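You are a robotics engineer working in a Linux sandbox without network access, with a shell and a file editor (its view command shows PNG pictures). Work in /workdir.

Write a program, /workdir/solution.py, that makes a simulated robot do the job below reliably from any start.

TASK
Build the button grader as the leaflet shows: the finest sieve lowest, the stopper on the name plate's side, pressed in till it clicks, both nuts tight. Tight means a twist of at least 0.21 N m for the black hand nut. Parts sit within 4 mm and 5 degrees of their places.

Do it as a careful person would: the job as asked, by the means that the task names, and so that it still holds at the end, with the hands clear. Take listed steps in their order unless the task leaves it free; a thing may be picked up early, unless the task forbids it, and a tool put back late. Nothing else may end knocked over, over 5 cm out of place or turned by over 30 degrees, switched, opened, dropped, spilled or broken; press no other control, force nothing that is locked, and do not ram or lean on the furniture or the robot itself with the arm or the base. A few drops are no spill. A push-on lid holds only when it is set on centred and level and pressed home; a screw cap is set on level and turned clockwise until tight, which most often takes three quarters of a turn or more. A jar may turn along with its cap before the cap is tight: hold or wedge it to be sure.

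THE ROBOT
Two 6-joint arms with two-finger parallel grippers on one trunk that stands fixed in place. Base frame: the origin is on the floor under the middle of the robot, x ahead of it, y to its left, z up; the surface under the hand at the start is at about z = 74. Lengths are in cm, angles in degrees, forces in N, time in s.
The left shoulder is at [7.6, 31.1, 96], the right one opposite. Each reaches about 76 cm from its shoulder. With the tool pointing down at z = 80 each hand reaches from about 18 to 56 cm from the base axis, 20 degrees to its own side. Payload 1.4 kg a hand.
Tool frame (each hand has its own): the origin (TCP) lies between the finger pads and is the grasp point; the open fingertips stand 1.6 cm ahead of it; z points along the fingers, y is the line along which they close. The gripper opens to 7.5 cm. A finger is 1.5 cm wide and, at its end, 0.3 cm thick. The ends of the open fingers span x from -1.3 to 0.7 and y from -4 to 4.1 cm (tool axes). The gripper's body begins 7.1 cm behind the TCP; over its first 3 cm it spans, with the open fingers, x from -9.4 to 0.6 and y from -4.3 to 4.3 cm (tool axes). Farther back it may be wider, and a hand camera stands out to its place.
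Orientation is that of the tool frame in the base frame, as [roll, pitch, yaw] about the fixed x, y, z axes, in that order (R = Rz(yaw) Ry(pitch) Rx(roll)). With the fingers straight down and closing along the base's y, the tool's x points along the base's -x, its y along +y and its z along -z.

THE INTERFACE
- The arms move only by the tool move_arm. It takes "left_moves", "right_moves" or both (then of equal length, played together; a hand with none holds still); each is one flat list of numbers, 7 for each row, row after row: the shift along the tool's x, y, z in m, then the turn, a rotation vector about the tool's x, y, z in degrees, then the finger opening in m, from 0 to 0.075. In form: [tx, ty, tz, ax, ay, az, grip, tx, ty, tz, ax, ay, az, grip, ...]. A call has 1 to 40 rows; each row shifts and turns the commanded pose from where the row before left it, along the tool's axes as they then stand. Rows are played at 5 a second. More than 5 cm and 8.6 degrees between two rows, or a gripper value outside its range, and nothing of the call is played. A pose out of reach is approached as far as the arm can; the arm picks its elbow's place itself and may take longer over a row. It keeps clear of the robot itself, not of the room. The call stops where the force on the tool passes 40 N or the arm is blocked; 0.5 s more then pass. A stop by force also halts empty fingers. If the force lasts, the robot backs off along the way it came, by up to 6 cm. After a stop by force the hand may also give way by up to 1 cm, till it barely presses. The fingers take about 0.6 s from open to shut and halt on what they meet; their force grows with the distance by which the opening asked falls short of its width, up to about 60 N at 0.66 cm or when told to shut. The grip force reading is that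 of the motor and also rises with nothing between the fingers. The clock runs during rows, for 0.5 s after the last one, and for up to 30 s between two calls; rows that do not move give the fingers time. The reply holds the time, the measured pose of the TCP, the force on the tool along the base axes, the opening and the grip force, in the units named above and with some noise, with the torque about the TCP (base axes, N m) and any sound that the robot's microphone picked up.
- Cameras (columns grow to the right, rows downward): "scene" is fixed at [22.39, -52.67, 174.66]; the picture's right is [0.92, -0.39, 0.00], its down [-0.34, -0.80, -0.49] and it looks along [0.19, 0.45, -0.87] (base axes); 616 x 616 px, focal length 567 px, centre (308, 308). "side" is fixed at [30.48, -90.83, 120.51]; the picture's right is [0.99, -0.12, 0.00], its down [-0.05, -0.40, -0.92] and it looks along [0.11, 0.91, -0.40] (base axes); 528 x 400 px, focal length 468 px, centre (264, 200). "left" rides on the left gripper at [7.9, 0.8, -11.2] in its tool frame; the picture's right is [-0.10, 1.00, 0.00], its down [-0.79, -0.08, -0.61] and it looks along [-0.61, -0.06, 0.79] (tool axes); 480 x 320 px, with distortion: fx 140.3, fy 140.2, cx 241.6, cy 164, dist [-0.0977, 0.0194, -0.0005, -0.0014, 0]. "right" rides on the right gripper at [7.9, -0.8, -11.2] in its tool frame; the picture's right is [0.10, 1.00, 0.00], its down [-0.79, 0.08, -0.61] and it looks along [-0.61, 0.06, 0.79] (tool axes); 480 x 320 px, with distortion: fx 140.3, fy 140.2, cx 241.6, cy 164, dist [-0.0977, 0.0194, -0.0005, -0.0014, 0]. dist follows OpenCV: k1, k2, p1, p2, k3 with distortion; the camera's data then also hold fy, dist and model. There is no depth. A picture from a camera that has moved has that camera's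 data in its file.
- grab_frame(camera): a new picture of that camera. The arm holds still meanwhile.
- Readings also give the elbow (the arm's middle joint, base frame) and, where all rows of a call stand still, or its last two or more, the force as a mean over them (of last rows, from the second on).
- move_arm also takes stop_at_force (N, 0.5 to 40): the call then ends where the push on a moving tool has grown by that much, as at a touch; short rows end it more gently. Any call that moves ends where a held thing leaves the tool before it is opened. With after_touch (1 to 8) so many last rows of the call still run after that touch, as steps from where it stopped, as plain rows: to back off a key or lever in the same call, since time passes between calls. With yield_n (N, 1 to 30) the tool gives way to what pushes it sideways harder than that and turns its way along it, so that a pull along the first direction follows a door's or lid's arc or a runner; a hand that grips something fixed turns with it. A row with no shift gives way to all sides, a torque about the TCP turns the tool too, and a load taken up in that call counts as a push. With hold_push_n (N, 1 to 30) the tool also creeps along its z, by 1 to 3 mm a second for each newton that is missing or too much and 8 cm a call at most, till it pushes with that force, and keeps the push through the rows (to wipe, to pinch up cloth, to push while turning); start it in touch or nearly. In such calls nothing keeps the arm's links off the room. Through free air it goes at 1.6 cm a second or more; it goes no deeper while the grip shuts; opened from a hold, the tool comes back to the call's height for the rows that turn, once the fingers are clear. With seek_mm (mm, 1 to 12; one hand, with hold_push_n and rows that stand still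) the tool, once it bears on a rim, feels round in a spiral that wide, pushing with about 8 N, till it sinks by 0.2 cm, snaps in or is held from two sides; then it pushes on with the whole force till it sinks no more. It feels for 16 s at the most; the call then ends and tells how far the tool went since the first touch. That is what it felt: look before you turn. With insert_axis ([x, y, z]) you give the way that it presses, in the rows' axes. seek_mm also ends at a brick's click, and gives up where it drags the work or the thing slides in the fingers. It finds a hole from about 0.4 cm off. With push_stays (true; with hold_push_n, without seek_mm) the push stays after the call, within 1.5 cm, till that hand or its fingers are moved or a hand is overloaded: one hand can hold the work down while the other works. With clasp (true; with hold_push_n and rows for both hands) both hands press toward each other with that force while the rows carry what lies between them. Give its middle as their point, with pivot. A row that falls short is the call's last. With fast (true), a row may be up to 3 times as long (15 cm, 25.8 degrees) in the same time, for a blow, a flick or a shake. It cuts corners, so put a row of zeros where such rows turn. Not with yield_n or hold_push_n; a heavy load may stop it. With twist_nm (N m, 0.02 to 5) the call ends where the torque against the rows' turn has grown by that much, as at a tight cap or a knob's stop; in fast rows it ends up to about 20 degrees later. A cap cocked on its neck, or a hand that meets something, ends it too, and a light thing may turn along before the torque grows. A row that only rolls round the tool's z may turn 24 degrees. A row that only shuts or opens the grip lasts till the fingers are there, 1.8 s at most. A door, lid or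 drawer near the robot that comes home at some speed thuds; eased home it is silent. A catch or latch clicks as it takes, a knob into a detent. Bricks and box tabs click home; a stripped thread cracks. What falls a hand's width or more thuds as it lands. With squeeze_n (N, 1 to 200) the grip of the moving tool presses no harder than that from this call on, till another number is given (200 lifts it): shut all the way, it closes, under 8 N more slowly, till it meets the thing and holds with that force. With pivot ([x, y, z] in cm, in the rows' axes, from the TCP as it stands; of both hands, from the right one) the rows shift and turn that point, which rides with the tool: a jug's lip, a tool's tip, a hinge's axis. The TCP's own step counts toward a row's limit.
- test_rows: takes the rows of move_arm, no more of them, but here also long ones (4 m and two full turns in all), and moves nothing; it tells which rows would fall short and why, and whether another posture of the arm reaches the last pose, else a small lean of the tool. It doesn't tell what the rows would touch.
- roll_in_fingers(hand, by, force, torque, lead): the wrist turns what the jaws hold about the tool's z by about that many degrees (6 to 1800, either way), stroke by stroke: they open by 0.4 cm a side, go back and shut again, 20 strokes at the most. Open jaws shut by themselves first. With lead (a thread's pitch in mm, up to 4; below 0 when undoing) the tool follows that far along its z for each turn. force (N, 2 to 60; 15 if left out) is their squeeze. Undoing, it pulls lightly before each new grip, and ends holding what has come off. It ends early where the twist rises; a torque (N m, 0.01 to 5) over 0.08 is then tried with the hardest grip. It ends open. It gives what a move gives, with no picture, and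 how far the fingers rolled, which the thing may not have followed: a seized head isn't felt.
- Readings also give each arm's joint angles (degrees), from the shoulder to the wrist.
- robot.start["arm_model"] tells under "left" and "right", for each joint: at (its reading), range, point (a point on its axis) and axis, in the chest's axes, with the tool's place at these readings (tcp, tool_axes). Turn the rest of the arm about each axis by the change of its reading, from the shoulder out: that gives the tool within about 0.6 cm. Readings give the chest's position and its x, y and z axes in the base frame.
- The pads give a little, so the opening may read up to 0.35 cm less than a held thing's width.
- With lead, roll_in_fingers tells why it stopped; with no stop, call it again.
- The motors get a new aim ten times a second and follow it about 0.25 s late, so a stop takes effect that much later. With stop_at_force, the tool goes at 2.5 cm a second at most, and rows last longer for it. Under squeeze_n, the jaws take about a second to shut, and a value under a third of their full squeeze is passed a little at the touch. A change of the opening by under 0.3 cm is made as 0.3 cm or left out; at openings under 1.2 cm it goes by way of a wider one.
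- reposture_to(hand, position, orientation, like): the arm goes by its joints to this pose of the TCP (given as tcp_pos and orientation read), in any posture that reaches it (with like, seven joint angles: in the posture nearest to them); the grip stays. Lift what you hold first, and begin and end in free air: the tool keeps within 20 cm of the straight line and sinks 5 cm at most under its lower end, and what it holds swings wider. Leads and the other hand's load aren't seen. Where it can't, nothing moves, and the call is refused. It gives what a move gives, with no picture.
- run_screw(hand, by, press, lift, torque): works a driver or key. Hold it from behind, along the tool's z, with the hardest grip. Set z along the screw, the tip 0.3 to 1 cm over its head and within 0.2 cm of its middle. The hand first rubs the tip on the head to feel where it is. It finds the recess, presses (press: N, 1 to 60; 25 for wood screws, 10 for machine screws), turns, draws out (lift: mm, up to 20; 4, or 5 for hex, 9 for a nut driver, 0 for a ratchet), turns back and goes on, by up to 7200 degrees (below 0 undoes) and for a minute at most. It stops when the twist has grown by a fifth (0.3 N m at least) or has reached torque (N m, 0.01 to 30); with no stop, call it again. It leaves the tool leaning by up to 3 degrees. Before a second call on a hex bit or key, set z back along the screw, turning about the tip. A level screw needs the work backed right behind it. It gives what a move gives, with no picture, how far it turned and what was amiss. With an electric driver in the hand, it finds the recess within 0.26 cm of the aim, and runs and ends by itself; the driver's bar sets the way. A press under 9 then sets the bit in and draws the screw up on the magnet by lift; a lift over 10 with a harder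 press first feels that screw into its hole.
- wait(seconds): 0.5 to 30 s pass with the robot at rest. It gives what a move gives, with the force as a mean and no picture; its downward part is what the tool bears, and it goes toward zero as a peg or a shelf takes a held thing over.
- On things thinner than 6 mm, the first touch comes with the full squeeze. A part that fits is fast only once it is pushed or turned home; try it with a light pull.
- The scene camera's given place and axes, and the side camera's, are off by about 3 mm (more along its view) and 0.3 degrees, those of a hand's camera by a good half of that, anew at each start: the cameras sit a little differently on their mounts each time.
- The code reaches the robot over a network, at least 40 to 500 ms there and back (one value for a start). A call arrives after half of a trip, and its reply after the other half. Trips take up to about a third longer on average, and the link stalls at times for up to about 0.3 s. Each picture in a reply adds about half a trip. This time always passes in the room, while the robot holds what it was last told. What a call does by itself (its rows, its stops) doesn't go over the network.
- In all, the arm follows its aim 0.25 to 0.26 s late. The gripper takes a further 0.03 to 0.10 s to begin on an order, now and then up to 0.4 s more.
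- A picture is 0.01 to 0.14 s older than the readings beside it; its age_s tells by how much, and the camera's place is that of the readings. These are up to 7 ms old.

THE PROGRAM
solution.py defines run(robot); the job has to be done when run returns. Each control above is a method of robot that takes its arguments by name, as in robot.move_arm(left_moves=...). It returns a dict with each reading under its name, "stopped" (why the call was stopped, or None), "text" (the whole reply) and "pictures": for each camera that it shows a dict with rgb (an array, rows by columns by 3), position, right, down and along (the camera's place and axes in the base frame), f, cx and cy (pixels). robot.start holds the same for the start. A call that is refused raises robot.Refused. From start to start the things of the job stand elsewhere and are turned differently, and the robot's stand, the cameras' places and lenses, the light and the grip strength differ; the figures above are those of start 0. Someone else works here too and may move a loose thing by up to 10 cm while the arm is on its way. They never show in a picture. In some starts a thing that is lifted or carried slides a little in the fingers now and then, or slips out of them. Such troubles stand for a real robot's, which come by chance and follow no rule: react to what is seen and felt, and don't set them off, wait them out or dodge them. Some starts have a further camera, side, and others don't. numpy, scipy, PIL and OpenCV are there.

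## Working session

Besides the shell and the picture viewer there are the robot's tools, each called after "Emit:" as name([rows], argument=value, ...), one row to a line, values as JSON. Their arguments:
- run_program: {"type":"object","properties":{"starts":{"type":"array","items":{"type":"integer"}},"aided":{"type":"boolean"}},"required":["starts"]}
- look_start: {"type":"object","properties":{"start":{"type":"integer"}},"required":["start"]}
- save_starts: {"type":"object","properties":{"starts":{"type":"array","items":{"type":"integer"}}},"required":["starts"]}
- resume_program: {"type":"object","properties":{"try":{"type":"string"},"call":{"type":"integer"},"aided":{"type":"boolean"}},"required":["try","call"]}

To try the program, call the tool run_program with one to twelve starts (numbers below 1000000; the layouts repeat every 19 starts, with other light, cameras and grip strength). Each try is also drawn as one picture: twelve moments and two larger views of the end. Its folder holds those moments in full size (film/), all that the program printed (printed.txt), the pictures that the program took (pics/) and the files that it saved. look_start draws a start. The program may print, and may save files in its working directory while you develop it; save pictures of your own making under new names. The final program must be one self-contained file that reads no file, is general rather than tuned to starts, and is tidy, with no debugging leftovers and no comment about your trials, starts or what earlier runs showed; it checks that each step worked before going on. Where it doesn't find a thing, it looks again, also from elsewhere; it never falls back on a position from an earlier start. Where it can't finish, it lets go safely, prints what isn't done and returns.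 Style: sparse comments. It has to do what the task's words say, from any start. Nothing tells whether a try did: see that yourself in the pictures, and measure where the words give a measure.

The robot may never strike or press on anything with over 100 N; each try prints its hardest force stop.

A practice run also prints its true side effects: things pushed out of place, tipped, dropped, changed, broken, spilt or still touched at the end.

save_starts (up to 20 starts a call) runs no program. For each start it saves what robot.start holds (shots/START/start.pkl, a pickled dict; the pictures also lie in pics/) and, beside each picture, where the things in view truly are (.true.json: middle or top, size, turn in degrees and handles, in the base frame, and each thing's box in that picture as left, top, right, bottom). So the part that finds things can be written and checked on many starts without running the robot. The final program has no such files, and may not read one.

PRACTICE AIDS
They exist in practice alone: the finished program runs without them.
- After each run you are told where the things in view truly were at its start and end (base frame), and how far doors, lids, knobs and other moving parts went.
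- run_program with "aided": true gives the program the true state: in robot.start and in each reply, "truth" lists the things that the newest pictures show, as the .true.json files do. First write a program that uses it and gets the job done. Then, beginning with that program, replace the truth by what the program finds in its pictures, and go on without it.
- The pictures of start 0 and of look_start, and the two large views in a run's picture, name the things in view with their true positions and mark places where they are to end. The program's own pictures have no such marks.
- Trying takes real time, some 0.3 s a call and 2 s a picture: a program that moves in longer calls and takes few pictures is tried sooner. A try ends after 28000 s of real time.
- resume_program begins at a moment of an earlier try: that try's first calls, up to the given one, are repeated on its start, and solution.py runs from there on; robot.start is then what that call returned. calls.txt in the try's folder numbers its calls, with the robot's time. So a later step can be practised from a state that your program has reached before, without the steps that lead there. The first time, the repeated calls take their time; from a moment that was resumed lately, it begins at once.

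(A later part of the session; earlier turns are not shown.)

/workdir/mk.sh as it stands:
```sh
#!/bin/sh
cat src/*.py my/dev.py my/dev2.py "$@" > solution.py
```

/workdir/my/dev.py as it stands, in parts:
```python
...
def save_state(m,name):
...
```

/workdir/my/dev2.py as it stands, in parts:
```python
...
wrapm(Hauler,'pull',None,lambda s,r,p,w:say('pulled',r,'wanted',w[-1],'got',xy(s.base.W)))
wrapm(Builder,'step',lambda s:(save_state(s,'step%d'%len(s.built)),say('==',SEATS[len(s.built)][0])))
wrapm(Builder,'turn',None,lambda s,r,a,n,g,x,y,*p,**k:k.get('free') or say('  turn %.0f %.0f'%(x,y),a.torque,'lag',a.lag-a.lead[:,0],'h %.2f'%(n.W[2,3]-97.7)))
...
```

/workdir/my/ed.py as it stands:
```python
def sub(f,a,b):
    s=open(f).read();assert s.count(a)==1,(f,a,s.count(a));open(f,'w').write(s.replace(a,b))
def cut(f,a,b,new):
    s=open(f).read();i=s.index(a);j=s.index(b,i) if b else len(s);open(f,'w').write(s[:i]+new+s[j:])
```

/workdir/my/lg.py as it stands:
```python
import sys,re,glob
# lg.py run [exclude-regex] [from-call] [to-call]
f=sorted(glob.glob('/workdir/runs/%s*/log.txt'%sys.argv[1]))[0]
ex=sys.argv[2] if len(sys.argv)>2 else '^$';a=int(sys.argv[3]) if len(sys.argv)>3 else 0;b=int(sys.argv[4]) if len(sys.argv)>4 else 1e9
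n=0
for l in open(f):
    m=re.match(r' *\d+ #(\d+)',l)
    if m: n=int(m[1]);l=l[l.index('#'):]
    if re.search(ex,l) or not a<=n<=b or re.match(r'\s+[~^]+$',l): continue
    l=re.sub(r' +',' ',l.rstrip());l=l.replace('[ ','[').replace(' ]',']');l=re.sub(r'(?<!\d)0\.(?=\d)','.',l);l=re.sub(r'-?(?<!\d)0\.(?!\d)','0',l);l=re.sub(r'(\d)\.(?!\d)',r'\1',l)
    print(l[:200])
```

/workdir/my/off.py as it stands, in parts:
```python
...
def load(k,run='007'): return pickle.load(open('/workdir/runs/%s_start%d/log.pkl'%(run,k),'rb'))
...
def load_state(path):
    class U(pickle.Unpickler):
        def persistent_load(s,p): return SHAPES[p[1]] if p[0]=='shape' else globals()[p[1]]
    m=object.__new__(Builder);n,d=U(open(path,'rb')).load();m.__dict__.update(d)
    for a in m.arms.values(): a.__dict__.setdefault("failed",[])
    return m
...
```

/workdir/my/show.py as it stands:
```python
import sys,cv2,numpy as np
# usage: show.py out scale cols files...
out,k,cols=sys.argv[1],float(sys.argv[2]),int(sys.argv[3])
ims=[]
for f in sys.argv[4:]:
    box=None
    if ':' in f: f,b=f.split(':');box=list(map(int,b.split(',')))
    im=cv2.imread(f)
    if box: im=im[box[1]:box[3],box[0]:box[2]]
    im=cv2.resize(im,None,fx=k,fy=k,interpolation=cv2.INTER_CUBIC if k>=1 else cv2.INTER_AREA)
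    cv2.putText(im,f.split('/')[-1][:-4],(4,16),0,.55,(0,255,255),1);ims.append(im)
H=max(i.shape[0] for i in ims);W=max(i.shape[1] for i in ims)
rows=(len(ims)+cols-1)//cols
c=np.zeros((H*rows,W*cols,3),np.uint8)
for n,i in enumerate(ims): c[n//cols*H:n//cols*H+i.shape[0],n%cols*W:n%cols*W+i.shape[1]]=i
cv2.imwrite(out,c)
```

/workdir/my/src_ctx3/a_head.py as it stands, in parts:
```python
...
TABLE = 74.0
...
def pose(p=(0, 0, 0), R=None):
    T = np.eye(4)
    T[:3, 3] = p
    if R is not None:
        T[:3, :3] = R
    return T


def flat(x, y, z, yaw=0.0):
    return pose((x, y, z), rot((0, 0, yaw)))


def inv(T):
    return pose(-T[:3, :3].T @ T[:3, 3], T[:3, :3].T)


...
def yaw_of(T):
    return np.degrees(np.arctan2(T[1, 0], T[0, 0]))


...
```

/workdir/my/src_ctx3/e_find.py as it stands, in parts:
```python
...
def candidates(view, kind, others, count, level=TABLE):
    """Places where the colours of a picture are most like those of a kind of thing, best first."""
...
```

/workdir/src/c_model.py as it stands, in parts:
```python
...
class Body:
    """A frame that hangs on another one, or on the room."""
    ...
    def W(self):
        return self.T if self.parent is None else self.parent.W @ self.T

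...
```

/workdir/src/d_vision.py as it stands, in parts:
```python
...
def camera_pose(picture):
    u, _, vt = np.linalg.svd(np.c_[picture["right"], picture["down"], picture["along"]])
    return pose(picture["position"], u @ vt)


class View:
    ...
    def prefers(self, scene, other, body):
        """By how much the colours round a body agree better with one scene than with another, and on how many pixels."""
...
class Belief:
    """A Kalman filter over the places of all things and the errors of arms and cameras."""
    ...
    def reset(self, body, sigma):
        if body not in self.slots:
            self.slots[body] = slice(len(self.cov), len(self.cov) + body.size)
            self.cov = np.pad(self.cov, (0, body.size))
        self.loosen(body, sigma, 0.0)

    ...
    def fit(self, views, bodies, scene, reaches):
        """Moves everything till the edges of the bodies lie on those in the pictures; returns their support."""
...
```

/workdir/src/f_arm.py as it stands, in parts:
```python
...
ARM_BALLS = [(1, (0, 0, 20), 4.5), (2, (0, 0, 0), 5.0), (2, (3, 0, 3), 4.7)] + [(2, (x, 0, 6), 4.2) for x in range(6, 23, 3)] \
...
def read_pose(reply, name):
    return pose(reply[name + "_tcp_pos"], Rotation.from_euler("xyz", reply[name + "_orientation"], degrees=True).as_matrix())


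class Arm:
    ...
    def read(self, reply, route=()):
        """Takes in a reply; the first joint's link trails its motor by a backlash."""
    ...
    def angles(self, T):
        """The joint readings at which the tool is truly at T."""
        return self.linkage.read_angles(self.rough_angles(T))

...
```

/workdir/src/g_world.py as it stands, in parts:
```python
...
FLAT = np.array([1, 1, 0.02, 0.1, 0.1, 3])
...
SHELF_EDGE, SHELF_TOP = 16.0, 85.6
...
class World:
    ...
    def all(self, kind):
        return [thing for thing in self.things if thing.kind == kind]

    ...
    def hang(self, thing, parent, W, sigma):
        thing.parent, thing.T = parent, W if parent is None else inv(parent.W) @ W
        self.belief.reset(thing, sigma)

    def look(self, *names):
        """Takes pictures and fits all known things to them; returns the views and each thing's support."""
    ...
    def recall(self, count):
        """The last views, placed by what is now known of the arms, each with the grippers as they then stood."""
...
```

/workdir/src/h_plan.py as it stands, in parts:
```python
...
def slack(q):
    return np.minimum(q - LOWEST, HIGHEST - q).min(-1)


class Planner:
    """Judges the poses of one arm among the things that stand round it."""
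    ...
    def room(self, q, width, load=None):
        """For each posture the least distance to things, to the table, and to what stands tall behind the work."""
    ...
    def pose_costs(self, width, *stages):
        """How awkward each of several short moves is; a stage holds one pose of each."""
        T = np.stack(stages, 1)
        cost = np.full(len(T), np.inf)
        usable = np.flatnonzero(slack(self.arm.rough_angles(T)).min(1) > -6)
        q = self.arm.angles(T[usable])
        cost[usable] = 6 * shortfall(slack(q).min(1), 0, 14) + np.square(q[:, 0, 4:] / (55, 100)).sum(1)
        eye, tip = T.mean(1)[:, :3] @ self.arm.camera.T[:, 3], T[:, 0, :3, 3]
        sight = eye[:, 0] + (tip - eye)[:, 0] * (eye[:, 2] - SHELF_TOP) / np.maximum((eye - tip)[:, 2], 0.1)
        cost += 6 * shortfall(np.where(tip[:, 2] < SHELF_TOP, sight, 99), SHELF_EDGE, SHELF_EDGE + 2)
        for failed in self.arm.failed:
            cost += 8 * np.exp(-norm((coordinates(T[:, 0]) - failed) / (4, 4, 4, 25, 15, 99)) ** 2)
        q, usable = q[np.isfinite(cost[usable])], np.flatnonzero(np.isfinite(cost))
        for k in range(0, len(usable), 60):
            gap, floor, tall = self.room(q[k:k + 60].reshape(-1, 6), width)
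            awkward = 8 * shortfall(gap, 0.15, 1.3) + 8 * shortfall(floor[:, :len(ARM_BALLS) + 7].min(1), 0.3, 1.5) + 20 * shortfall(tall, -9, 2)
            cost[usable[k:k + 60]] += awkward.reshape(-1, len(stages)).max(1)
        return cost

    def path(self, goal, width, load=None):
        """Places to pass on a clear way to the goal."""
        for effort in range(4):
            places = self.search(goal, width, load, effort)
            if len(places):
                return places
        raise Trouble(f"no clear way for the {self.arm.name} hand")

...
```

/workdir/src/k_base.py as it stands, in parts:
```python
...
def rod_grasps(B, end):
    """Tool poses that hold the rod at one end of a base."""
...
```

```bash
cd /workdir && python3 my/lg.py 032_start6 'reach|stack|STATE|sight|width' 190 460 | awk '!/pulls/ || ++n%8==1' | awk '!/pulled False/ || ++m%8==1' | cut -c1-170 | head -70
```

```text
#203 set_down [44.8 -5.3 65.5]
#208 let_go
#211 pick green [44.8 -5.2 65.5] left 5.0 (35, 1, -1.5)
#225 nest
#239 nested
#239 let_go
#243 == blue
#243 pick blue [40.7 51.3 23.2] left 6.2 (40, 1, -1.5)
#255 nest
#273 nested
#273 let_go
#277 == black
#277 pick black [49.9 -20.8 -70.3] left 7.7 (40, -1, -3)
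#290 nest
#303 wiggle
#312 nested
#312 let_go
#316 == lid
#316 pulls [[-1.0, -7.0, -4.0], [1.0, -7.0, 4.0], [1.0, -8.0, .0], [-1.0, -.0, -4.0]] [60.8 9.48 39.33] [44.38 1.29 80.75] [41.99 2.92]
#316 pulled False wanted [54.18 5.08 36.14] got [60.8 9.5 39.3]
#316 pulls [[-1.0, -3.0, 2.0], [-1.0, -4.0, -7.0], [1.0, -7.0, 4.0], [1.0, -8.0, .0], [-1.0, -.0, -4.0]] [60.8 9.48 39.33] [44.04 1.03 84.02] [41.99 3.07]
#316 pulled False wanted [58.3 10.13 28.97] got [60.8 9.5 39.3]
#316 pulls [[-1.0, .0, 4.0], [-1.0, -4.0, -7.0], [1.0, -7.0, -4.0], [1.0, -4.0, 7.0], [1.0, -7.0, -4.0]] [60.8 9.48 39.33] [44.33 2.25 80.51] [41.99 2.92]
#316 pulled False wanted [61.66 12.28 30.1] got [60.8 9.5 39.3]
#316 pulls [] [60.8 9.48 39.33] [60.8 9.48 39.33] [41.99 41.99]
#316 detour lid 15.5
#316 pick lid [69.2 36.4 -161.4] left 5.1 (40, 180, -1.5)
#333 set_down [44.7 -7.2 94.2]
#340 let_go
#343 pick lid [44.7 -7.3 94.2] left 9.8 (45, -90)
#352 STOPPED stopped in row 6 (left hand): the held thing left the tool; the commanded pose is now the measured one
#352 TEXT stopped in row 6 (left hand): the held thing left the tool; the commanded pose is now the measured one
#352 TROUBLE a move was stopped: stopped in row 6 (left hand): the held thing left the tool; the commanded pose is now the measured one
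#352 recover
#354 == lid
#357 search []
#357 detour lid .3
#357 pick lid [44.7 -6.9 -176.2] right .2 (10, 180, 0)
#371 TROUBLE the lid was not gripped
#371 recover
#373 == lid
#376 search []
#376 detour lid .5
#376 pick lid [44.7 -6.9 94.1] right .5 (20, 0, 0)
#389 set_down [59.5 -42.6 -3.6]
#394 let_go
#397 pulled False wanted [54.2 5.08 36.14] got [60.8 9.5 39.3]
#397 pulls [[-1.0, -3.0, -2.0], [1.0, -8.0, .0], [1.0, -3.0, 2.0], [1.0, -7.0, -4.0]] [60.81 9.49 39.33] [44.57 1.68 79.12] [42.06 3.02]
#397 pulled False wanted [58.31 10.13 28.96] got [60.8 9.5 39.3]
#397 pulls [[-1.0, 3.0, -2.0], [-1.0, -7.0, -4.0], [1.0, -7.0, -4.0], [1.0, -4.0, .0], [1.0, -7.0, 4.0]] [60.81 9.49 39.33] [44.27 1.05 81.13] [42.06 2.94]
#397 pulled False wanted [61.68 12.29 30.09] got [60.8 9.5 39.3]
#397 pulls [[-1.0, 8.0, .0], [-1.0, -7.0, -4.0], [1.0, -7.0, -4.0], [1.0, -8.0, .0], [1.0, -8.0, .0], [-1.0, -4.0, .0]] [60.81 9.49 39.33] [43.36 -.18 85.71] [42.06 2.88]
#397 detour lid 9.6
#397 pick lid [59.5 -42.5 -3.9] right .2 (20, 0, 0)
#407 set_down [43.9 -5.8 66]
#412 let_go
#415 pick lid [43.8 -5.8 66.2] left 9.4 (45, -90)
#427 nest
#440 nested
#440 let_go
#444 == stopper
#444 TROUBLE found no way to bring the stopper to its seat
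#444 recover
#445 == stopper
#445 TROUBLE found no way to bring the stopper to its seat
#445 recover
#446 == stopper
#446 TROUBLE found no way to bring the stopper to its seat
#446 recover
#447 == stopper
```

View /workdir/runs/032_start6/film.png

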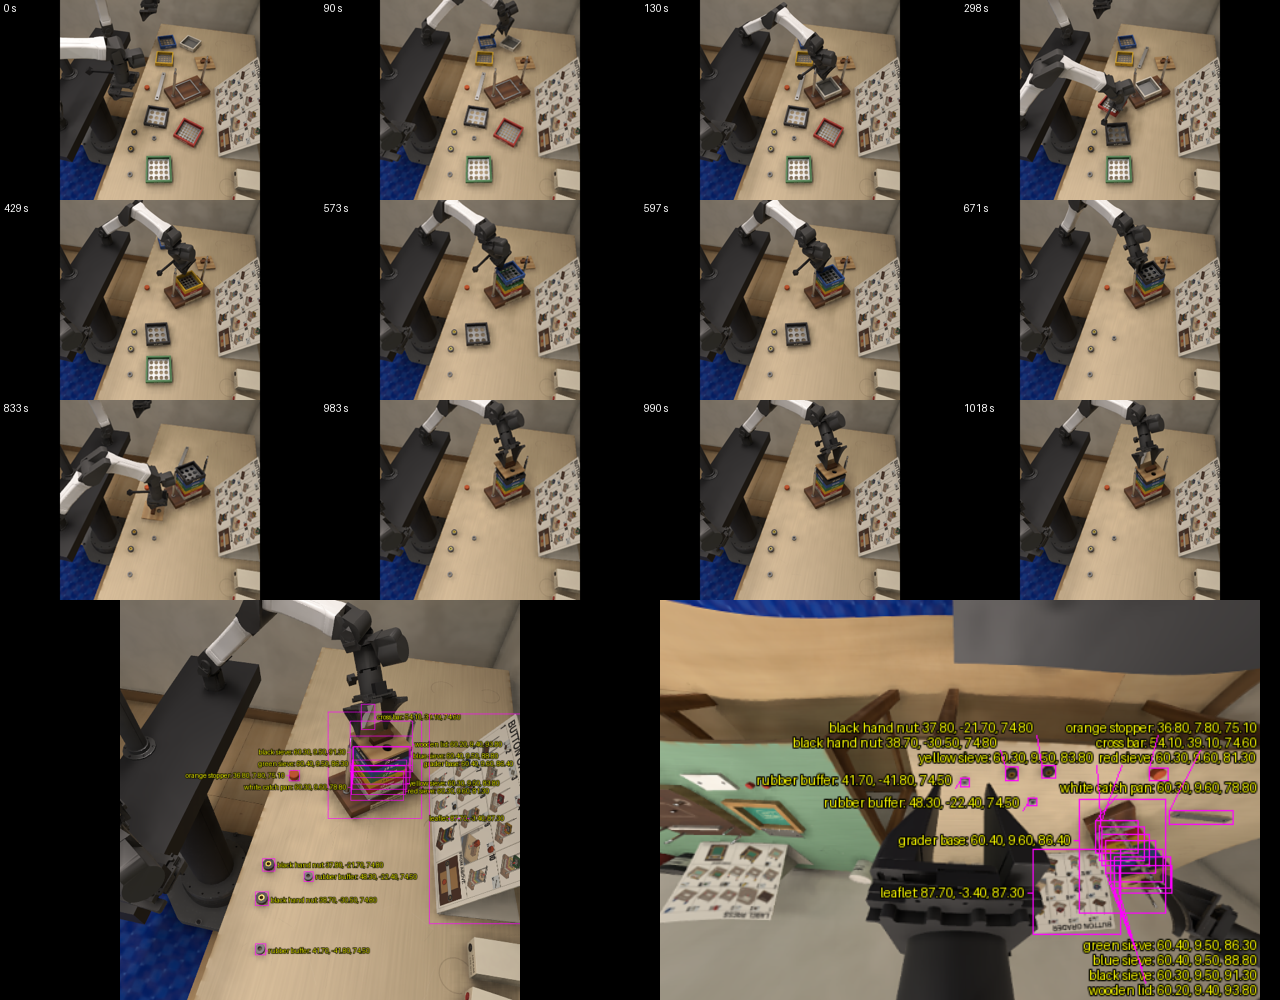

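```bash
cd /workdir && cat > my/y2.py <<'EOF'
exec(open('/workdir/my/off.py').read())
for run,st in (('032_start6','step6'),('032_start1','step6'),('032_start2','step6'),('032_start13','step6')):
  m=load_state('runs/%s/%s.pkl'%(run,st))
  B=np.array([*m.base.W[:2,3],yaw_of(m.base.W)]);print(run,B)
  for end in (1,-1):
    T=rod_grasps(B,end)
    for arm in m.arms.values():
        p=Planner(m.world,arm,neighbour=False);q=arm.angles(T)
        if slack(q).max()<0: continue
        gap,floor,tall=p.room(q,3.4)
        print(end,arm.name,'slack',slack(q).round(),'\n  gap',gap.round(1),'\n  floor',floor[:,:len(ARM_BALLS)+7].min(1).round(1),'\n  cost',p.pose_costs(3.4,T).round())
EOF
export OMP_NUM_THREADS=1 OPENBLAS_NUM_THREADS=1; time python3 my/y2.py | head -60
```

```text
032_start6 [60.81  9.49 39.33]
-1 left slack [ 56.  38.  52.  45.  30.  24.  17.   8. -22. -32. -44. -54. -53. -61.] 
  gap [0.2 0.7 0.5 0.6 0.7 0.8 1.  1.  1.8 2.5 5.5 5.2 3.  3.4] 
  floor [4.7 2.4 4.7 2.4 4.7 2.4 4.7 2.4 4.2 2.2 4.1 2.6 4.2 2.9] 
  cost [inf inf inf inf inf inf inf inf inf inf inf inf inf inf]
-1 right slack [ 22.  14.  38.  33.  59.  42.  56.  39.  50.  46.  29.  23. -16.  -0.] 
  gap [0.1 0.7 0.5 0.6 0.7 0.8 1.  1.  0.8 0.9 0.5 0.6 0.4 0.7] 
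  floor [4.7 2.4 4.7 2.4 4.7 2.4 4.7 2.4 4.7 2.4 4.7 2.4 4.6 2.4] 
  cost [inf inf inf inf inf inf inf inf inf inf  5. inf inf inf]
032_start1 [ 44.85  10.37 176.98]
1 left slack [ 14.   9.   5.   0.   4.  -0.  12.   7.  20.  11.  13.   1. -20. -33.] 
  gap [0.2 0.8 0.6 0.7 0.9 1.  1.  1.  0.9 1.  0.6 0.7 0.2 0.7] 
  floor [4.7 2.4 4.7 2.4 4.7 2.4 4.7 2.4 4.7 2.4 4.7 2.4 4.7 2.4] 
  cost [inf inf inf inf inf inf inf inf inf inf inf inf inf inf]
1 right slack [-46. -55. -33. -43.  16.   8.  22.  14.  36.  35.  41.  28.  40.  27.] 
  gap [ 2.4  3.7 -0.2  1.4  0.9  1.   1.   1.   0.9  1.   0.6  0.7  0.2  0.7] 
  floor [4.3 2.6 4.3 2.4 4.7 2.4 4.7 2.4 4.7 2.4 4.7 2.4 4.7 2.4] 
  cost [inf inf inf inf inf inf inf inf inf inf inf inf inf inf]
032_start2 [  43.16   12.59 -172.39]
1 left slack [  1.  -4.  -4. -12.  -0.  -5.  13.   8.  17.   8. -11. -25. -33. -43.] 
  gap [0.2 0.7 0.5 0.6 0.8 0.9 0.6 0.9 0.9 0.9 0.6 0.7 0.3 0.8] 
  floor [4.8 2.5 4.8 2.5 4.8 2.5 4.8 2.5 4.8 2.5 4.8 2.5 4.8 2.5] 
  cost [inf inf inf inf inf inf inf inf inf inf inf inf inf inf]
1 right slack [-43. -52. -24. -35.  17.   8.  29.  22.  37.  35.  40.  27.  42.  31.] 
  gap [ 2.1  1.9 -1.2 -0.3  0.8  0.9  0.6  1.   0.8  0.9  0.6  0.7  0.2  0.7] 
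  floor [4.2 2.5 4.5 2.3 4.7 2.4 4.7 2.4 4.7 2.4 4.7 2.4 4.7 2.4] 
  cost [inf inf inf inf inf inf inf inf inf inf inf inf inf inf]
-1 left slack [-50. -55. -59. -61. -61. -62. -53. -56. -45. -53. -36. -45.   3. -17.] 
  gap [-4.6 -4.6 -4.6 -4.4 -3.9 -4.4 -2.9 -3.  -2.4 -2.5 -2.4 -1.8  0.3  0.8] 
  floor [4.4 2.8 4.4 2.9 4.5 2.9 4.4 2.8 4.4 2.7 4.5 2.6 4.8 2.5] 
  cost [inf inf inf inf inf inf inf inf inf inf inf inf 13. inf]
032_start13 [ 49.82  10.24 -91.11]
1 left slack [ 24.  16.  10.   1. -33. -44. -47. -56. -54. -61. -60. -63. -59. -64.] 
  gap [ 0.2  0.7  0.7  0.8 -1.6 -1.9 -0.6  0.6  0.3 -0.3 -2.4 -2.4 -4.  -4.7] 
  floor [4.7 2.4 4.7 2.4 4.2 2.3 4.2 2.6 4.3 2.8 4.3 2.9 4.3 3. ] 
  cost [inf inf inf inf inf inf inf inf inf inf inf inf inf inf]
1 right slack [ 52.  35.  51.  33.  44.  40.  24.  17.   7.   2. -30. -41. -46. -55.] 
  gap [0.2 0.7 0.7 0.8 1.  1.  1.  1.  1.  1.  2.6 3.8 4.7 5.4] 
  floor [4.7 2.4 4.7 2.4 4.7 2.4 4.7 2.4 4.7 2.4 4.1 2.3 4.1 2.6] 
  cost [inf inf inf inf inf inf  2.  2.  4.  8. inf inf inf inf]
-1 left slack [-55. -62. -49. -57. -37. -47.  18.   7.  22.  14.  39.  33.  30.  23.] 
  gap [-0.1  1.2 -0.5  0.7 -0.1 -1.4  1.   1.   0.7  0.8  0.5  0.5  0.3  0.7] 
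  floor [4.4 2.7 4.4 2.6 4.6 2.4 4.7 2.4 4.7 2.4 4.7 2.4 4.7 2.4] 
  cost [inf inf inf inf inf inf  3.  5. inf inf inf inf inf inf]
real	0m1.902s
user	0m1.557s
sys	0m0.234s
```

```bash
cd /workdir && cat > /tmp/e.py <<'EOF'
import sys; sys.path.insert(0,'my')
from ed import *
sub('src/h_plan.py','''(tip - eye)[:, 0] * (eye[:, 2] - SHELF_TOP) / np.maximum((eye - tip)[:, 2], 0.1)''','''(tip - eye)[:, 0] * np.maximum(eye[:, 2] - SHELF_TOP, 0) / np.maximum((eye - tip)[:, 2], 0.1)''')
EOF
python3 /tmp/e.py; n=$(grep -m1 "== bar" runs/032_start14/log.txt | grep -o '#[0-9]*' | tr -d '#'); echo $n; python3 my/lg.py 032_start14 'stack|STATE|width' $n $((n+75)) | sed 's/ lead .*//' | cut -c1-150 | head -75
```

```text
430
#430 sight stopper [62 58] rel [-.13 -2.95 18.9 1.23 -.01 .14] TRUE [-.11 -2.94 18.89] -118.0 0
#430 == bar
#430 pick bar [40.5 36.1 36.6] left 2.7 (30, -2)
#433 sight bar [130 84] rel [-42.46 11.78 0 .09 .14 106.59] TRUE [-41.93 9.94 -.01] 107.0 0
#434 reach 1 err [.08 -.02 -.02]
#435 sight bar [130 80] rel [-42.43 11.8 0 .1 .14 106.56] TRUE [-41.93 9.94 -.01] 107.0 0
#436 reach 1 err [-.09 .01 .01]
#439 sight bar [93 50] rel [-42.53 11.83 0 .05 .17 106.73] TRUE [-41.96 9.85 -.01] 107.0 0
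#441 sight bar [90 53] rel [-42.44 11.93 4 -1 .78 106.7] TRUE [-41.89 10.03 4.1] 107.0 0 hand [.02 -.06 -.09 -.08 1.5 -.3]
#441 enter
#445 sight bar [151 84] rel [.03 .1 25.7 -.22 .03 .5] TRUE [-1.86 .15 25.69] 1.0 1 hand [.12 -.05 -.04 -.03 .77 -.13]
#449 reach 4 err [-.03 .01 .12]
#450 sight bar [92 42] rel [-.05 -.06 25.25 -.71 .83 -.1] TRUE [-1.93 -.04 25.3] .0 1 hand [.11 -.04 -.04 .03 .85 -.13]
#452 sight bar [91 44] rel [.17 .04 24.77 -.8 1.03 -.1] TRUE [-1.77 .11 24.89] .0 1 hand [.12 -.04 -.04 .07 .86 -.14]
#452 wiggle
#454 sight bar [89 45] rel [.16 .12 24.99 .85 -.93 .1] TRUE [-1.77 .11 24.99] .0 2 hand [.09 -.05 -.06 -.01 1.28 -.12]
#460 reach 5 err [0 .01 -.1]
#461 sight bar [89 39] rel [.01 -.1 25.02 -.22 .19 -.15] TRUE [-1.84 -.08 24.99] .0 0 hand [.08 -.05 -.06 -.08 1.39 -.12]
#466 reach 5 err [-.05 .05 -.21]
#467 sight bar [89 39] rel [-.07 -.1 25.01 -.14 .25 -.12] TRUE [-1.93 -.04 24.99] .0 0 hand [.06 -.05 -.06 -.15 1.48 -.1]
#469 reach 2 err [-.05 .05 -.09]
#470 sight bar [89 42] rel [-.05 -.06 25.12 -.04 .06 -.1] TRUE [-1.93 -.04 25.1] .0 0 hand [.06 -.05 -.05 -.2 1.41 -.08]
#472 sight bar [88 40] rel [.05 .01 24.75 -.27 .6 -.15] TRUE [-1.8 .02 24.8] .0 0 hand [.04 -.05 -.04 -.25 1.66 -.07]
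#472 wiggle
#474 sight bar [88 43] rel [-.04 .2 25.02 .88 -.95 .3] TRUE [-1.96 .18 24.99] 1.0 2 hand [.05 -.05 -.05 -.19 1.73 -.05]
#477 reach 2 err [.03 -.01 .1]
#478 sight bar [88 44] rel [.13 .19 25.31 .34 -.21 .21] TRUE [-1.73 .21 25.3] 1.0 1 hand [.05 -.05 -.05 -.14 1.79 -.07]
#480 sight bar [88 42] rel [.19 .2 24.84 .06 .14 .21] TRUE [-1.64 .17 24.89] 1.0 1 hand [.06 -.05 -.04 -.19 1.83 -.06]
#480 wiggle
#482 sight bar [88 48] rel [.19 .3 25.03 1.09 -.96 .16] TRUE [-1.7 .3 24.99] .0 2 hand [.06 -.04 -.06 -.17 1.97 -.02]
#485 reach 2 err [.02 -.02 .02]
#486 sight bar [88 43] rel [-.14 -.18 25.13 -.59 .4 -.17] TRUE [-1.97 -.14 25.1] .0 0 hand [.04 -.04 -.07 -.24 2.08 -.01]
#488 sight bar [88 42] rel [-.06 -.15 24.76 -.77 .59 -.15] TRUE [-1.87 -.17 24.8] .0 0 hand [.05 -.04 -.05 -.28 1.94 -.01]
#488 wiggle
#490 sight bar [88 45] rel [-.11 -.07 25.01 .67 -.82 .03] TRUE [-1.93 -.04 24.99] .0 2 hand [.04 -.04 -.06 -.28 2.09 .03]
#494 reach 3 err [-.04 .06 .11]
#495 sight bar [88 42] rel [-.18 .08 25.3 .73 .3 -.02] TRUE [-1.99 .09 25.3] .0 1 hand [.04 -.04 -.07 -.28 2.23 .05]
#497 sight bar [88 43] rel [-.06 .14 24.77 .52 .6 -.03] TRUE [-1.86 .15 24.8] .0 1 hand [.05 -.04 -.05 -.23 2.11 .08]
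#497 wiggle
#499 sight bar [88 44] rel [-.01 .12 24.98 .42 -.69 .07] TRUE [-1.86 .15 24.99] .0 1 hand [.03 -.04 -.06 -.3 2.43 .06]
#505 reach 5 err [.02 .11 0]
```

```bash
cd /workdir && python3 my/lg.py 032_start14 'stack|STATE|width|reach|wiggle|hand \[' 0 2000 | grep -E "bar|TROUBLE|search" | cut -c1-150 | head -50; ls runs/032_start14/o043* runs/032_start14/o044*; python3 my/show.py /tmp/a.png 0.7 2 runs/032_start14/o0433_left.jpg runs/032_start14/o0435_left.jpg runs/032_start14/o0441_left.jpg runs/032_start14/o0450_left.jpg
```

```text
#1 search ['bar', 'stopper', 'nut', 'buffer']
#30 search []
#236 detour bar .8
#236 pick bar [34.3 9 105.7] left .2 (5, 0)
#239 sight bar [146 0] rel [-4.06 -18.03 .02 .05 .08 16.62] TRUE [-10.33 -15.28 -.01] 26.0 0
#239 TROUBLE the bar is not where it was
#243 search []
#243 detour bar 1.7
#243 pick bar [38.2 13.6 115.1] left .6 (20, 0)
#245 sight bar [130 97] rel [-8.71 -14.34 .02 -.07 0 26.02] TRUE [-10.33 -15.28 -.01] 26.0 0
#247 sight bar [152 93] rel [-8.68 -14.33 .02 -.06 -.02 26.01] TRUE [-10.33 -15.28 -.01] 26.0 0
#252 sight bar [118 62] rel [-8.67 -14.32 .01 -.05 -.07 26.09] TRUE [-10.33 -15.28 -.01] 26.0 0
#262 sight bar [135 93] rel [-31.49 -12.17 .04 .01 .05 127.57] TRUE [-30.16 -13.83 -.01] 128.0 0
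#430 == bar
#430 pick bar [40.5 36.1 36.6] left 2.7 (30, -2)
#433 sight bar [130 84] rel [-42.46 11.78 0 .09 .14 106.59] TRUE [-41.93 9.94 -.01] 107.0 0
#435 sight bar [130 80] rel [-42.43 11.8 0 .1 .14 106.56] TRUE [-41.93 9.94 -.01] 107.0 0
#439 sight bar [93 50] rel [-42.53 11.83 0 .05 .17 106.73] TRUE [-41.96 9.85 -.01] 107.0 0
#511 TROUBLE the bar would not go in
#521 sight bar [127 80] rel [-18.06 10.42 -.01 -.05 .07 50.08] TRUE [-19.34 8.85 -.01] 50.0 0
#522 == bar
#525 search []
#525 pick bar [47.7 12.7 159.9] left 2.6 (30, -2)
#527 sight bar [130 87] rel [-18.04 10.43 -.03 .01 -.02 50.01] TRUE [-19.34 8.85 -.01] 50.0 0
#529 sight bar [129 81] rel [-18.05 10.41 -.03 .01 -.02 50.04] TRUE [-19.34 8.85 -.01] 50.0 0
#533 sight bar [94 49] rel [-18.06 10.41 -.02 -.01 .04 50.05] TRUE [-19.34 8.85 -.01] 50.0 0
#608 TROUBLE the bar would not go in
#618 sight bar [130 83] rel [-24.21 8.39 0 -.03 .07 59.97] TRUE [-25.16 6.6 -.01] 60.0 0
#619 == bar
#622 search []
#622 pick bar [43.6 17.8 169.7] left 2.5 (30, -2)
#624 sight bar [130 82] rel [-24.18 8.35 -.01 .04 -.01 59.91] TRUE [-25.16 6.6 -.01] 60.0 0
#626 sight bar [129 81] rel [-24.21 8.36 -.01 .05 -.01 60.02] TRUE [-25.16 6.6 -.01] 60.0 0
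#631 sight bar [95 49] rel [-24.19 8.34 0 .04 .01 60.09] TRUE [-25.16 6.6 -.01] 60.0 0
#693 TROUBLE the bar would not go in
#702 sight bar [129 83] rel [-17.81 10.5 0 -.03 .08 50] TRUE [-19.08 8.97 -.01] 50.0 0
#703 == bar
#706 search []
#706 pick bar [47.9 12.5 159.8] left 2.5 (30, -2)
#708 sight bar [130 85] rel [-17.8 10.51 -.03 .02 .02 49.99] TRUE [-19.08 8.97 -.01] 50.0 0
#710 sight bar [130 81] rel [-17.81 10.5 -.03 .03 .02 49.91] TRUE [-19.08 8.97 -.01] 50.0 0
#714 sight bar [95 50] rel [-17.78 10.47 -.02 -.01 .08 50.15] TRUE [-18.99 8.93 -.01] 50.0 0
#773 TROUBLE the bar would not go in
#782 sight bar [131 82] rel [-24.17 8.25 .01 0 .08 59.7] TRUE [-25.13 6.38 -.01] 60.0 0
#783 == bar
#786 search []
#786 pick bar [43.5 17.8 169.6] left 2.4 (30, -2)
#788 sight bar [129 83] rel [-24.15 8.18 0 .05 .02 59.72] TRUE [-25.13 6.38 -.01] 60.0 0
#790 sight bar [130 84] rel [-24.17 8.18 0 .06 .02 59.74] TRUE [-25.13 6.38 -.01] 60.0 0
#794 sight bar [95 49] rel [-24.11 8.12 .01 .03 .06 59.96] TRUE [-25.07 6.25 -.01] 60.0 0
runs/032_start14/o0430_right.jpg
runs/032_start14/o0430_scene.jpg
runs/032_start14/o0433_left.jpg
runs/032_start14/o0435_left.jpg
runs/032_start14/o0439_left.jpg
runs/032_start14/o0441_left.jpg
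runs/032_start14/o0445_left.jpg
runs/032_start14/o0445_scene.jpg
```

View /tmp/a.png

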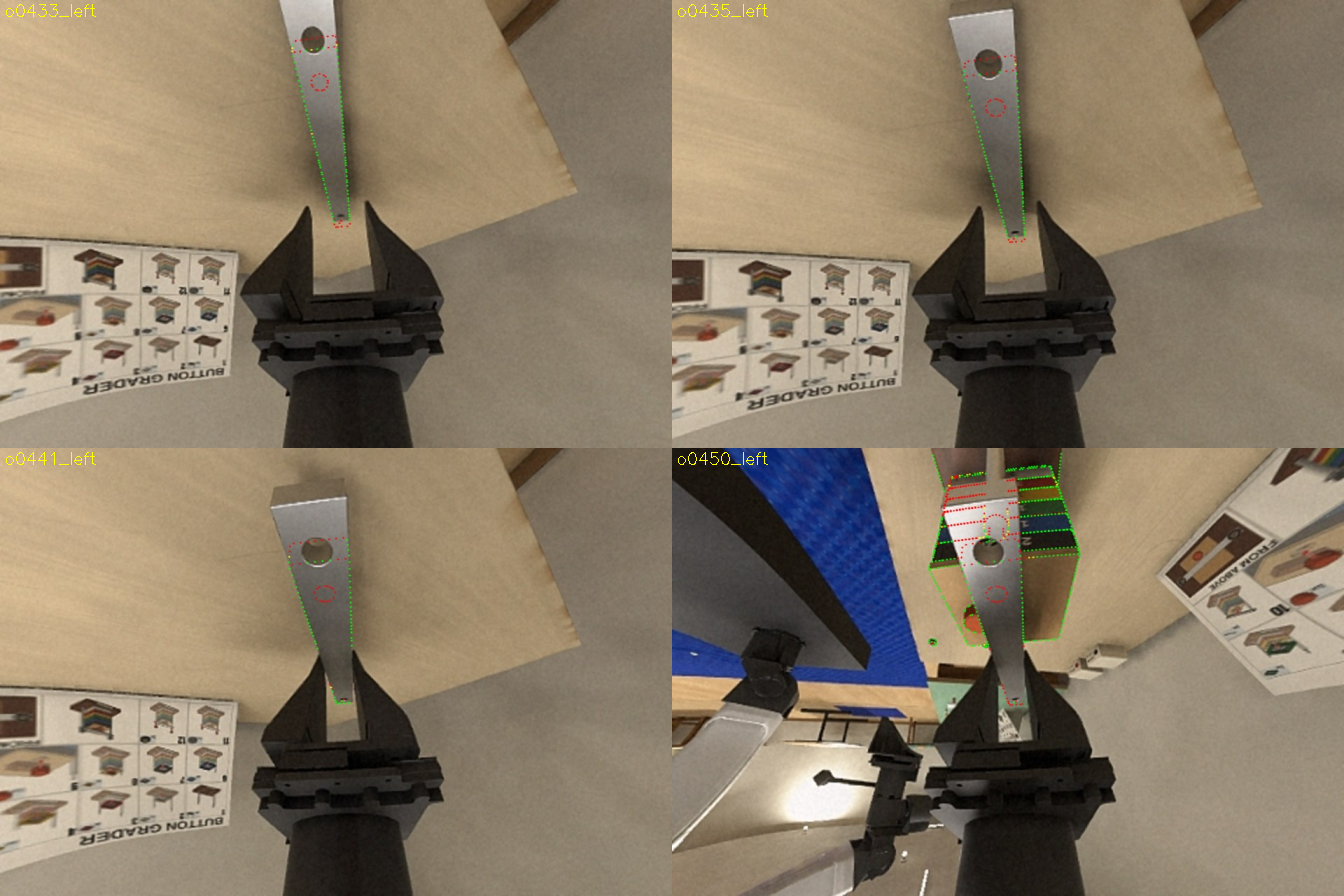

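```bash
cd /workdir && ls runs/032_start14/pics | wc -l; ls runs/032_start14/pics | sed -n '400,408p'; cat runs/032_start14/pics/$(ls runs/032_start14/pics | grep 'left.json' | sed -n 30p); echo; sed -n '430,436p' runs/032_start14/calls.txt | cut -c1-200; du -sh runs; df -h /workdir | tail -1
```

```text
738
509_left.png
511_left.json
511_left.png
513_left.json
513_left.png
517_left.json
517_left.png
519_left.json
519_left.png
{"position": [47.74, 17.2, 97.6], "right": [0.9877, -0.135, 0.0789], "down": [-0.1338, -0.4682, 0.8735], "along": [-0.081, -0.8732, -0.4806], "f": 140.3, "cx": 241.6, "cy": 164.0, "fy": 140.2, "dist": [-0.0977, 0.0194, -0.0005, -0.0014, 0], "model": "radial", "age_s": 0.03}
430 867.9 s grab_frame
431 874.2 s move_arm
432 879.0 s move_arm
433 879.2 s grab_frame
434 881.1 s move_arm
435 881.3 s grab_frame
436 883.1 s move_arm
6.7G	runs
/dev/vda        252G  8.5G   73G  11% /
```

```bash
cd /workdir && cat >> my/off.py <<'EOF'
from PIL import Image
def picture(run,call,cam):
    f='/workdir/runs/%s/pics/%03d_%s'%(run,call,cam);p=json.load(open(f+'.json'));p['rgb']=np.array(Image.open(f+'.png').convert('RGB'));return p
def put_arm(m,run,call,cam,width=None):
    """sets the arm to where it stood for that picture"""
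    a=m.arms[cam];C=pose((7.9,0.8*a.side,-11.2),np.eye(3))
    st=pickle.load(open('/workdir/shots/0/start.pkl','rb'));C=inv(read_pose(st,cam))@camera_pose(st['pictures'][cam])
    T=camera_pose(picture(run,call,cam))@inv(C)
    a.read({cam+'_tcp_pos':T[:3,3],cam+'_orientation':Rotation.from_matrix(T[:3,:3]).as_euler('xyz',degrees=True),cam+'_gripper_width':width or a.width,cam+'_torque':[0,0,0]})
def fake_look(m,run,call,cam,width=None):
    if cam in m.arms: put_arm(m,run,call,cam,width)
    class R:
        def grab_frame(camera): return {'pictures':{cam:picture(run,call,cam)}}
    m.world.robot=R
    return m.world.look(cam)
EOF
ls runs/032_start14/pics | grep -E '^4(2|3|4)' | tr '\n' ' '
cat > my/y3.py <<'EOF'
exec(open('/workdir/my/off.py').read())
run='032_start14';m=load_state('runs/%s/step8.pkl'%run);w=m.world;bar=w.all('bar')[0]
v,s=fake_look(m,run,433,'left',4.2);print(s[bar])
views,still=w.recall(1),[o for o in w.standing if o is not bar]
for sh in np.arange(-6,6.1,1):
    t=Body(bar.W@pose((sh,0,0)),kind='bar');own=Belief();own.reset(t,2*FLAT*(1,1,1,1,1,2));t0=time.time()
    e=own.fit([views[0][0]],[t],still+views[0][1]+[t],(10,6,4,2.5))[t];c=views[0][0].prefers(still+views[0][1]+[t],still+views[0][1],t)
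    print(sh,(inv(bar.W)@t.W)[:2,3],e,round(e[1]/(e[0]+8),2),c,round(c[0]/(c[1]+10),2),round(time.time()-t0,2))
print([(round(s,2),(inv(bar.W)@W)[:2,3]) for s,W in candidates(views[0][0],'bar',still,2)])
EOF
export OMP_NUM_THREADS=1 OPENBLAS_NUM_THREADS=1; time python3 my/y3.py
```

```text
420_scene.json 420_scene.png 423_left.json 423_left.png 424_scene.json 424_scene.png 427_right.json 427_right.png 429_right.json 429_right.png 433_right.json 433_right.png 435_right.json 435_right.png 437_right.json 437_right.png 438_scene.json 438_scene.png 441_right.json 441_right.png 443_right.json 443_right.png 445_right.json 445_right.png Traceback (most recent call last):
  File "/workdir/my/y3.py", line 2, in <module>
    run='032_start14';m=load_state('runs/%s/step8.pkl'%run);w=m.world;bar=w.all('bar')[0]
                                                                          ~~~~~~~~~~~~^^^
IndexError: list index out of range

real	0m1.484s
user	0m1.337s
sys	0m0.133s
```

```bash
cd /workdir && grep -c grab_frame runs/032_start14/calls.txt; ls runs/032_start14/pics/*.png | wc -l; ls runs/032_start14/pics | head -12 | tr '\n' ' '; grep -n grab_frame runs/032_start14/calls.txt | head -4;  ls runs/032_start14/*.pkl | tr '\n' ' '
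```

```text
365
369
000_left.json 000_left.png 000_right.json 000_right.png 000_scene.json 000_scene.png 000_side.json 000_side.png 001_scene.json 001_scene.png 006_left.json 006_left.png 1:1 0.6 s grab_frame
5:5 11.2 s grab_frame
7:7 15.4 s grab_frame
9:9 19.1 s grab_frame
runs/032_start14/cen0.pkl runs/032_start14/cen1.pkl runs/032_start14/cen2.pkl runs/032_start14/cen3.pkl runs/032_start14/cen4.pkl runs/032_start14/cen5.pkl runs/032_start14/cen6.pkl runs/032_start14/cen7.pkl runs/032_start14/in7.pkl runs/032_start14/rec239.pkl runs/032_start14/rec511.pkl runs/032_start14/rec608.pkl runs/032_start14/rec693.pkl runs/032_start14/rec773.pkl runs/032_start14/rec855.pkl runs/032_start14/step0.pkl runs/032_start14/step1.pkl runs/032_start14/step2.pkl runs/032_start14/step3.pkl runs/032_start14/step4.pkl runs/032_start14/step5.pkl runs/032_start14/step6.pkl runs/032_start14/step7.pkl runs/032_start14/step8.pkl 
```

```bash
cd /workdir && cat > /tmp/e.py <<'EOF'
import sys; sys.path.insert(0,'my')
from ed import *
sub('my/off.py','''    f='/workdir/runs/%s/pics/%03d_%s'%(run,call,cam);''','''    calls=[int(l.split()[0]) for l in open('/workdir/runs/%s/calls.txt'%run) if 'grab_frame' in l]
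    files=sorted((f for f in glob.glob('/workdir/runs/%s/pics/*.png'%run) if '/000_' not in f),key=lambda f:int(f.split('/')[-1].split('_')[0]))
    f=files[calls.index(call)][:-4];assert f.endswith(cam),f
    ''')
sub('my/dev2.py',"save_state(s,'step%d'%len(s.built))","save_state(s,'step%d'%len(s.built)+('_%d'%s.setbacks if s.setbacks else ''))")
sub('my/y3.py','step8.pkl','rec608.pkl')
sub('my/y3.py',"bar=w.all('bar')[0]\n","bar=w.all('bar')[0];m.arms['left'].held=None;w.hang(bar,None,flat(43.6,17.8,TABLE,169.7),0.2*FLAT)\n")
sub('my/y3.py','433','624')
EOF
python3 /tmp/e.py; export OMP_NUM_THREADS=1 OPENBLAS_NUM_THREADS=1; time python3 my/y3.py
```

```text
[135.   82.3]
-6.0 [-4.7   0.15] [103.    55.06] 0.5 [ 476.82 1321.9 ] 0.36 0.05
-5.0 [-3.88  0.14] [109.    60.28] 0.52 [ 599.33 1461.76] 0.41 0.05
-4.0 [-2.79  0.13] [111.    63.42] 0.53 [ 758.   1715.81] 0.44 0.05
-3.0 [-1.93  0.14] [118.    70.87] 0.56 [ 921.22 1911.63] 0.48 0.05
-2.0 [-0.82  0.13] [127.    77.98] 0.58 [1175.03 2095.54] 0.56 0.05
-1.0 [-0.03  0.13] [135.    82.54] 0.58 [1366.06 2227.11] 0.61 0.05
0.0 [-0.04  0.13] [134.    82.88] 0.58 [1365.51 2226.34] 0.61 0.05
1.0 [0.86 0.13] [140.    89.48] 0.6 [1448.38 2403.98] 0.6 0.06
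2.0 [1.92 0.13] [127.   115.89] 0.86 [1806.02 2603.56] 0.69 0.05
3.0 [1.94 0.13] [127.   114.92] 0.85 [1809.88 2608.35] 0.69 0.05
4.0 [1.9  0.13] [127.  115.6] 0.86 [1805.1  2599.97] 0.69 0.05
5.0 [1.92 0.13] [127.   114.67] 0.85 [1806.28 2605.01] 0.69 0.05
6.0 [1.91 0.13] [127.   114.65] 0.85 [1805.88 2602.7 ] 0.69 0.05
[(np.float64(0.32), array([0.28, 0.16])), (np.float64(0.31), array([-28.03, -17.75]))]
real	0m2.268s
user	0m2.161s
sys	0m0.096s
```

```bash
cd /workdir && n=$(grep -m1 "== buffer" runs/032_start7/log.txt | grep -o '#[0-9]*' | tr -d '#'); python3 my/lg.py 032_start7 'stack|STATE|reach' $n 640 | sed 's/ lead .*//' | cut -c1-170 | head -64
```

```text
#452 sight bar [195 171] rel [-.03 .1 21.53 -.47 -.23 -.05] TRUE [.1 .2 21.49] .0 0
#452 == buffer
#452 pick buffer [64.7 -17.7 0] right 6.8 40
#455 sight buffer [44 41] rel [26 14.07 .07 .14 -.04 -59.86] TRUE [26 14 -.01] 179.0 0
#457 sight buffer [42 34] rel [26.01 14.07 .07 .14 -.04 -59.86] TRUE [26 14 -.01] 179.0 0
#460 width 2.02
#461 sight buffer [29 21] rel [26.01 14.14 .07 .13 -.05 -59.85] TRUE [26 14 -.01] 179.0 0
#463 sight buffer [27 20] rel [26.04 13.72 3.33 -.52 -.61 -59.75] TRUE [26.1 13.5 3.29] 179.0 1 hand [-.09 .07 .14 -.06 .1 -.1]
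#463 enter
#466 sight buffer [46 33] rel [9.32 -.13 26.1 .13 -.08 .07] TRUE [9.5 -.2 26.09] -122.0 0 hand [-.1 .07 .14 -.06 -.08 -.11]
#472 sight buffer [27 18] rel [9.18 .05 25.39 -.01 -.32 .54] TRUE [9.3 0 25.29] -121.0 0 hand [-.12 .08 .14 -.01 .04 -.11]
#474 sight buffer [27 19] rel [9.06 .06 24.64 -1.14 -.38 .3] TRUE [9.2 0 24.59] -121.0 1 hand [-.13 .08 .13 .01 .16 -.11]
#474 wiggle
#476 sight buffer [27 19] rel [9.02 -.04 24.57 .52 .25 .4] TRUE [9.2 -.1 24.5] -122.0 1 hand [-.15 .09 .13 -.03 .29 -.11]
#483 sight buffer [27 19] rel [9.27 -.13 25.34 .23 -.75 .89] TRUE [9.4 -.2 25.29] -121.0 1 hand [-.16 .1 .13 -.08 .36 -.11]
#485 sight buffer [27 19] rel [9.15 .01 25.28 .16 -.47 .59] TRUE [9.3 -.1 25.29] -122.0 1 hand [-.17 .1 .13 -.11 .39 -.11]
#487 sight buffer [27 21] rel [9.02 .12 24.41 -.66 -.73 .71] TRUE [9.2 .1 24.4] -122.0 1 hand [-.18 .1 .12 -.11 .42 -.11]
#487 wiggle
#489 sight buffer [27 20] rel [8.97 .01 24.22 .33 .22 .61] TRUE [9.2 0 24.2] -122.0 1 hand [-.19 .1 .12 -.13 .49 -.11]
#489 entered
#491 sight buffer [22 14] rel [9.03 .04 23.33 .59 .42 .41] TRUE [9.2 0 23.29] -122.0 1 hand [-.2 .11 .12 -.11 .62 -.11]
#491 let_go
#495 sight buffer [68 26] rel [9.01 .03 23.37 .58 .41 .41] TRUE [9.2 0 22.7] -122.0 0
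#495 TROUBLE the buffer does not sit in its place
#495 recover
#496 == buffer
#496 pick buffer [43.8 -45.4 0] right 6.8 40
#498 sight buffer [41 35] rel [53.83 -6.73 .11 0 .06 -89.85] TRUE [53.6 -6.8 -.01] -90.0 0
#502 sight buffer [42 37] rel [53.81 -6.7 .11 0 .06 -89.84] TRUE [53.6 -6.8 -.01] -90.0 0
#503 STOPPED stopped in row 4 (right hand): the force on the tool passed its limit at 40 N (the readings are from after the stop); the commanded pose is now the measured 
#503 TEXT stops so far: 1, the hardest at 40 N
#503 TEXT stopped in row 4 (right hand): the force on the tool passed its limit at 40 N (the readings are from after the stop); the commanded pose is now the measured one
#503 TROUBLE a move was stopped: stopped in row 4 (right hand): the force on the tool passed its limit at 40 N (the readings are from after the stop); the commanded pose 
#503 recover
#504 TEXT stops so far: 1, the hardest at 40 N
#504 == buffer
#504 pick buffer [50.7 -.8 -89.7] left 7.0 40
#505 TEXT stops so far: 1, the hardest at 40 N
#506 TEXT stops so far: 1, the hardest at 40 N
#507 sight buffer [38 13] rel [8.95 -.04 23.36 .61 .35 10.41] TRUE [9.2 0 22.7] -122.0 0
#508 TEXT stops so far: 1, the hardest at 40 N
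#509 TEXT stops so far: 1, the hardest at 40 N
#510 TEXT stops so far: 1, the hardest at 40 N
#511 sight buffer [35 9] rel [8.96 -.07 23.36 .61 .35 10.41] TRUE [9.2 0 22.7] -122.0 0
#511 TROUBLE the buffer is not where it was
#511 recover
#512 TEXT stops so far: 1, the hardest at 40 N
#512 == buffer
#515 search ['buffer']
#516 TEXT stops so far: 1, the hardest at 40 N
#518 search ['buffer']
#519 TEXT stops so far: 1, the hardest at 40 N
#520 TEXT stops so far: 1, the hardest at 40 N
#522 search ['buffer']
#523 TEXT stops so far: 1, the hardest at 40 N
#524 TEXT stops so far: 1, the hardest at 40 N
#526 search ['buffer']
#527 TEXT stops so far: 1, the hardest at 40 N
#528 TEXT stops so far: 1, the hardest at 40 N
#530 search ['buffer']
#531 TEXT stops so far: 1, the hardest at 40 N
#532 TEXT stops so far: 1, the hardest at 40 N
#534 search ['buffer']
#535 TEXT stops so far: 1, the hardest at 40 N
```

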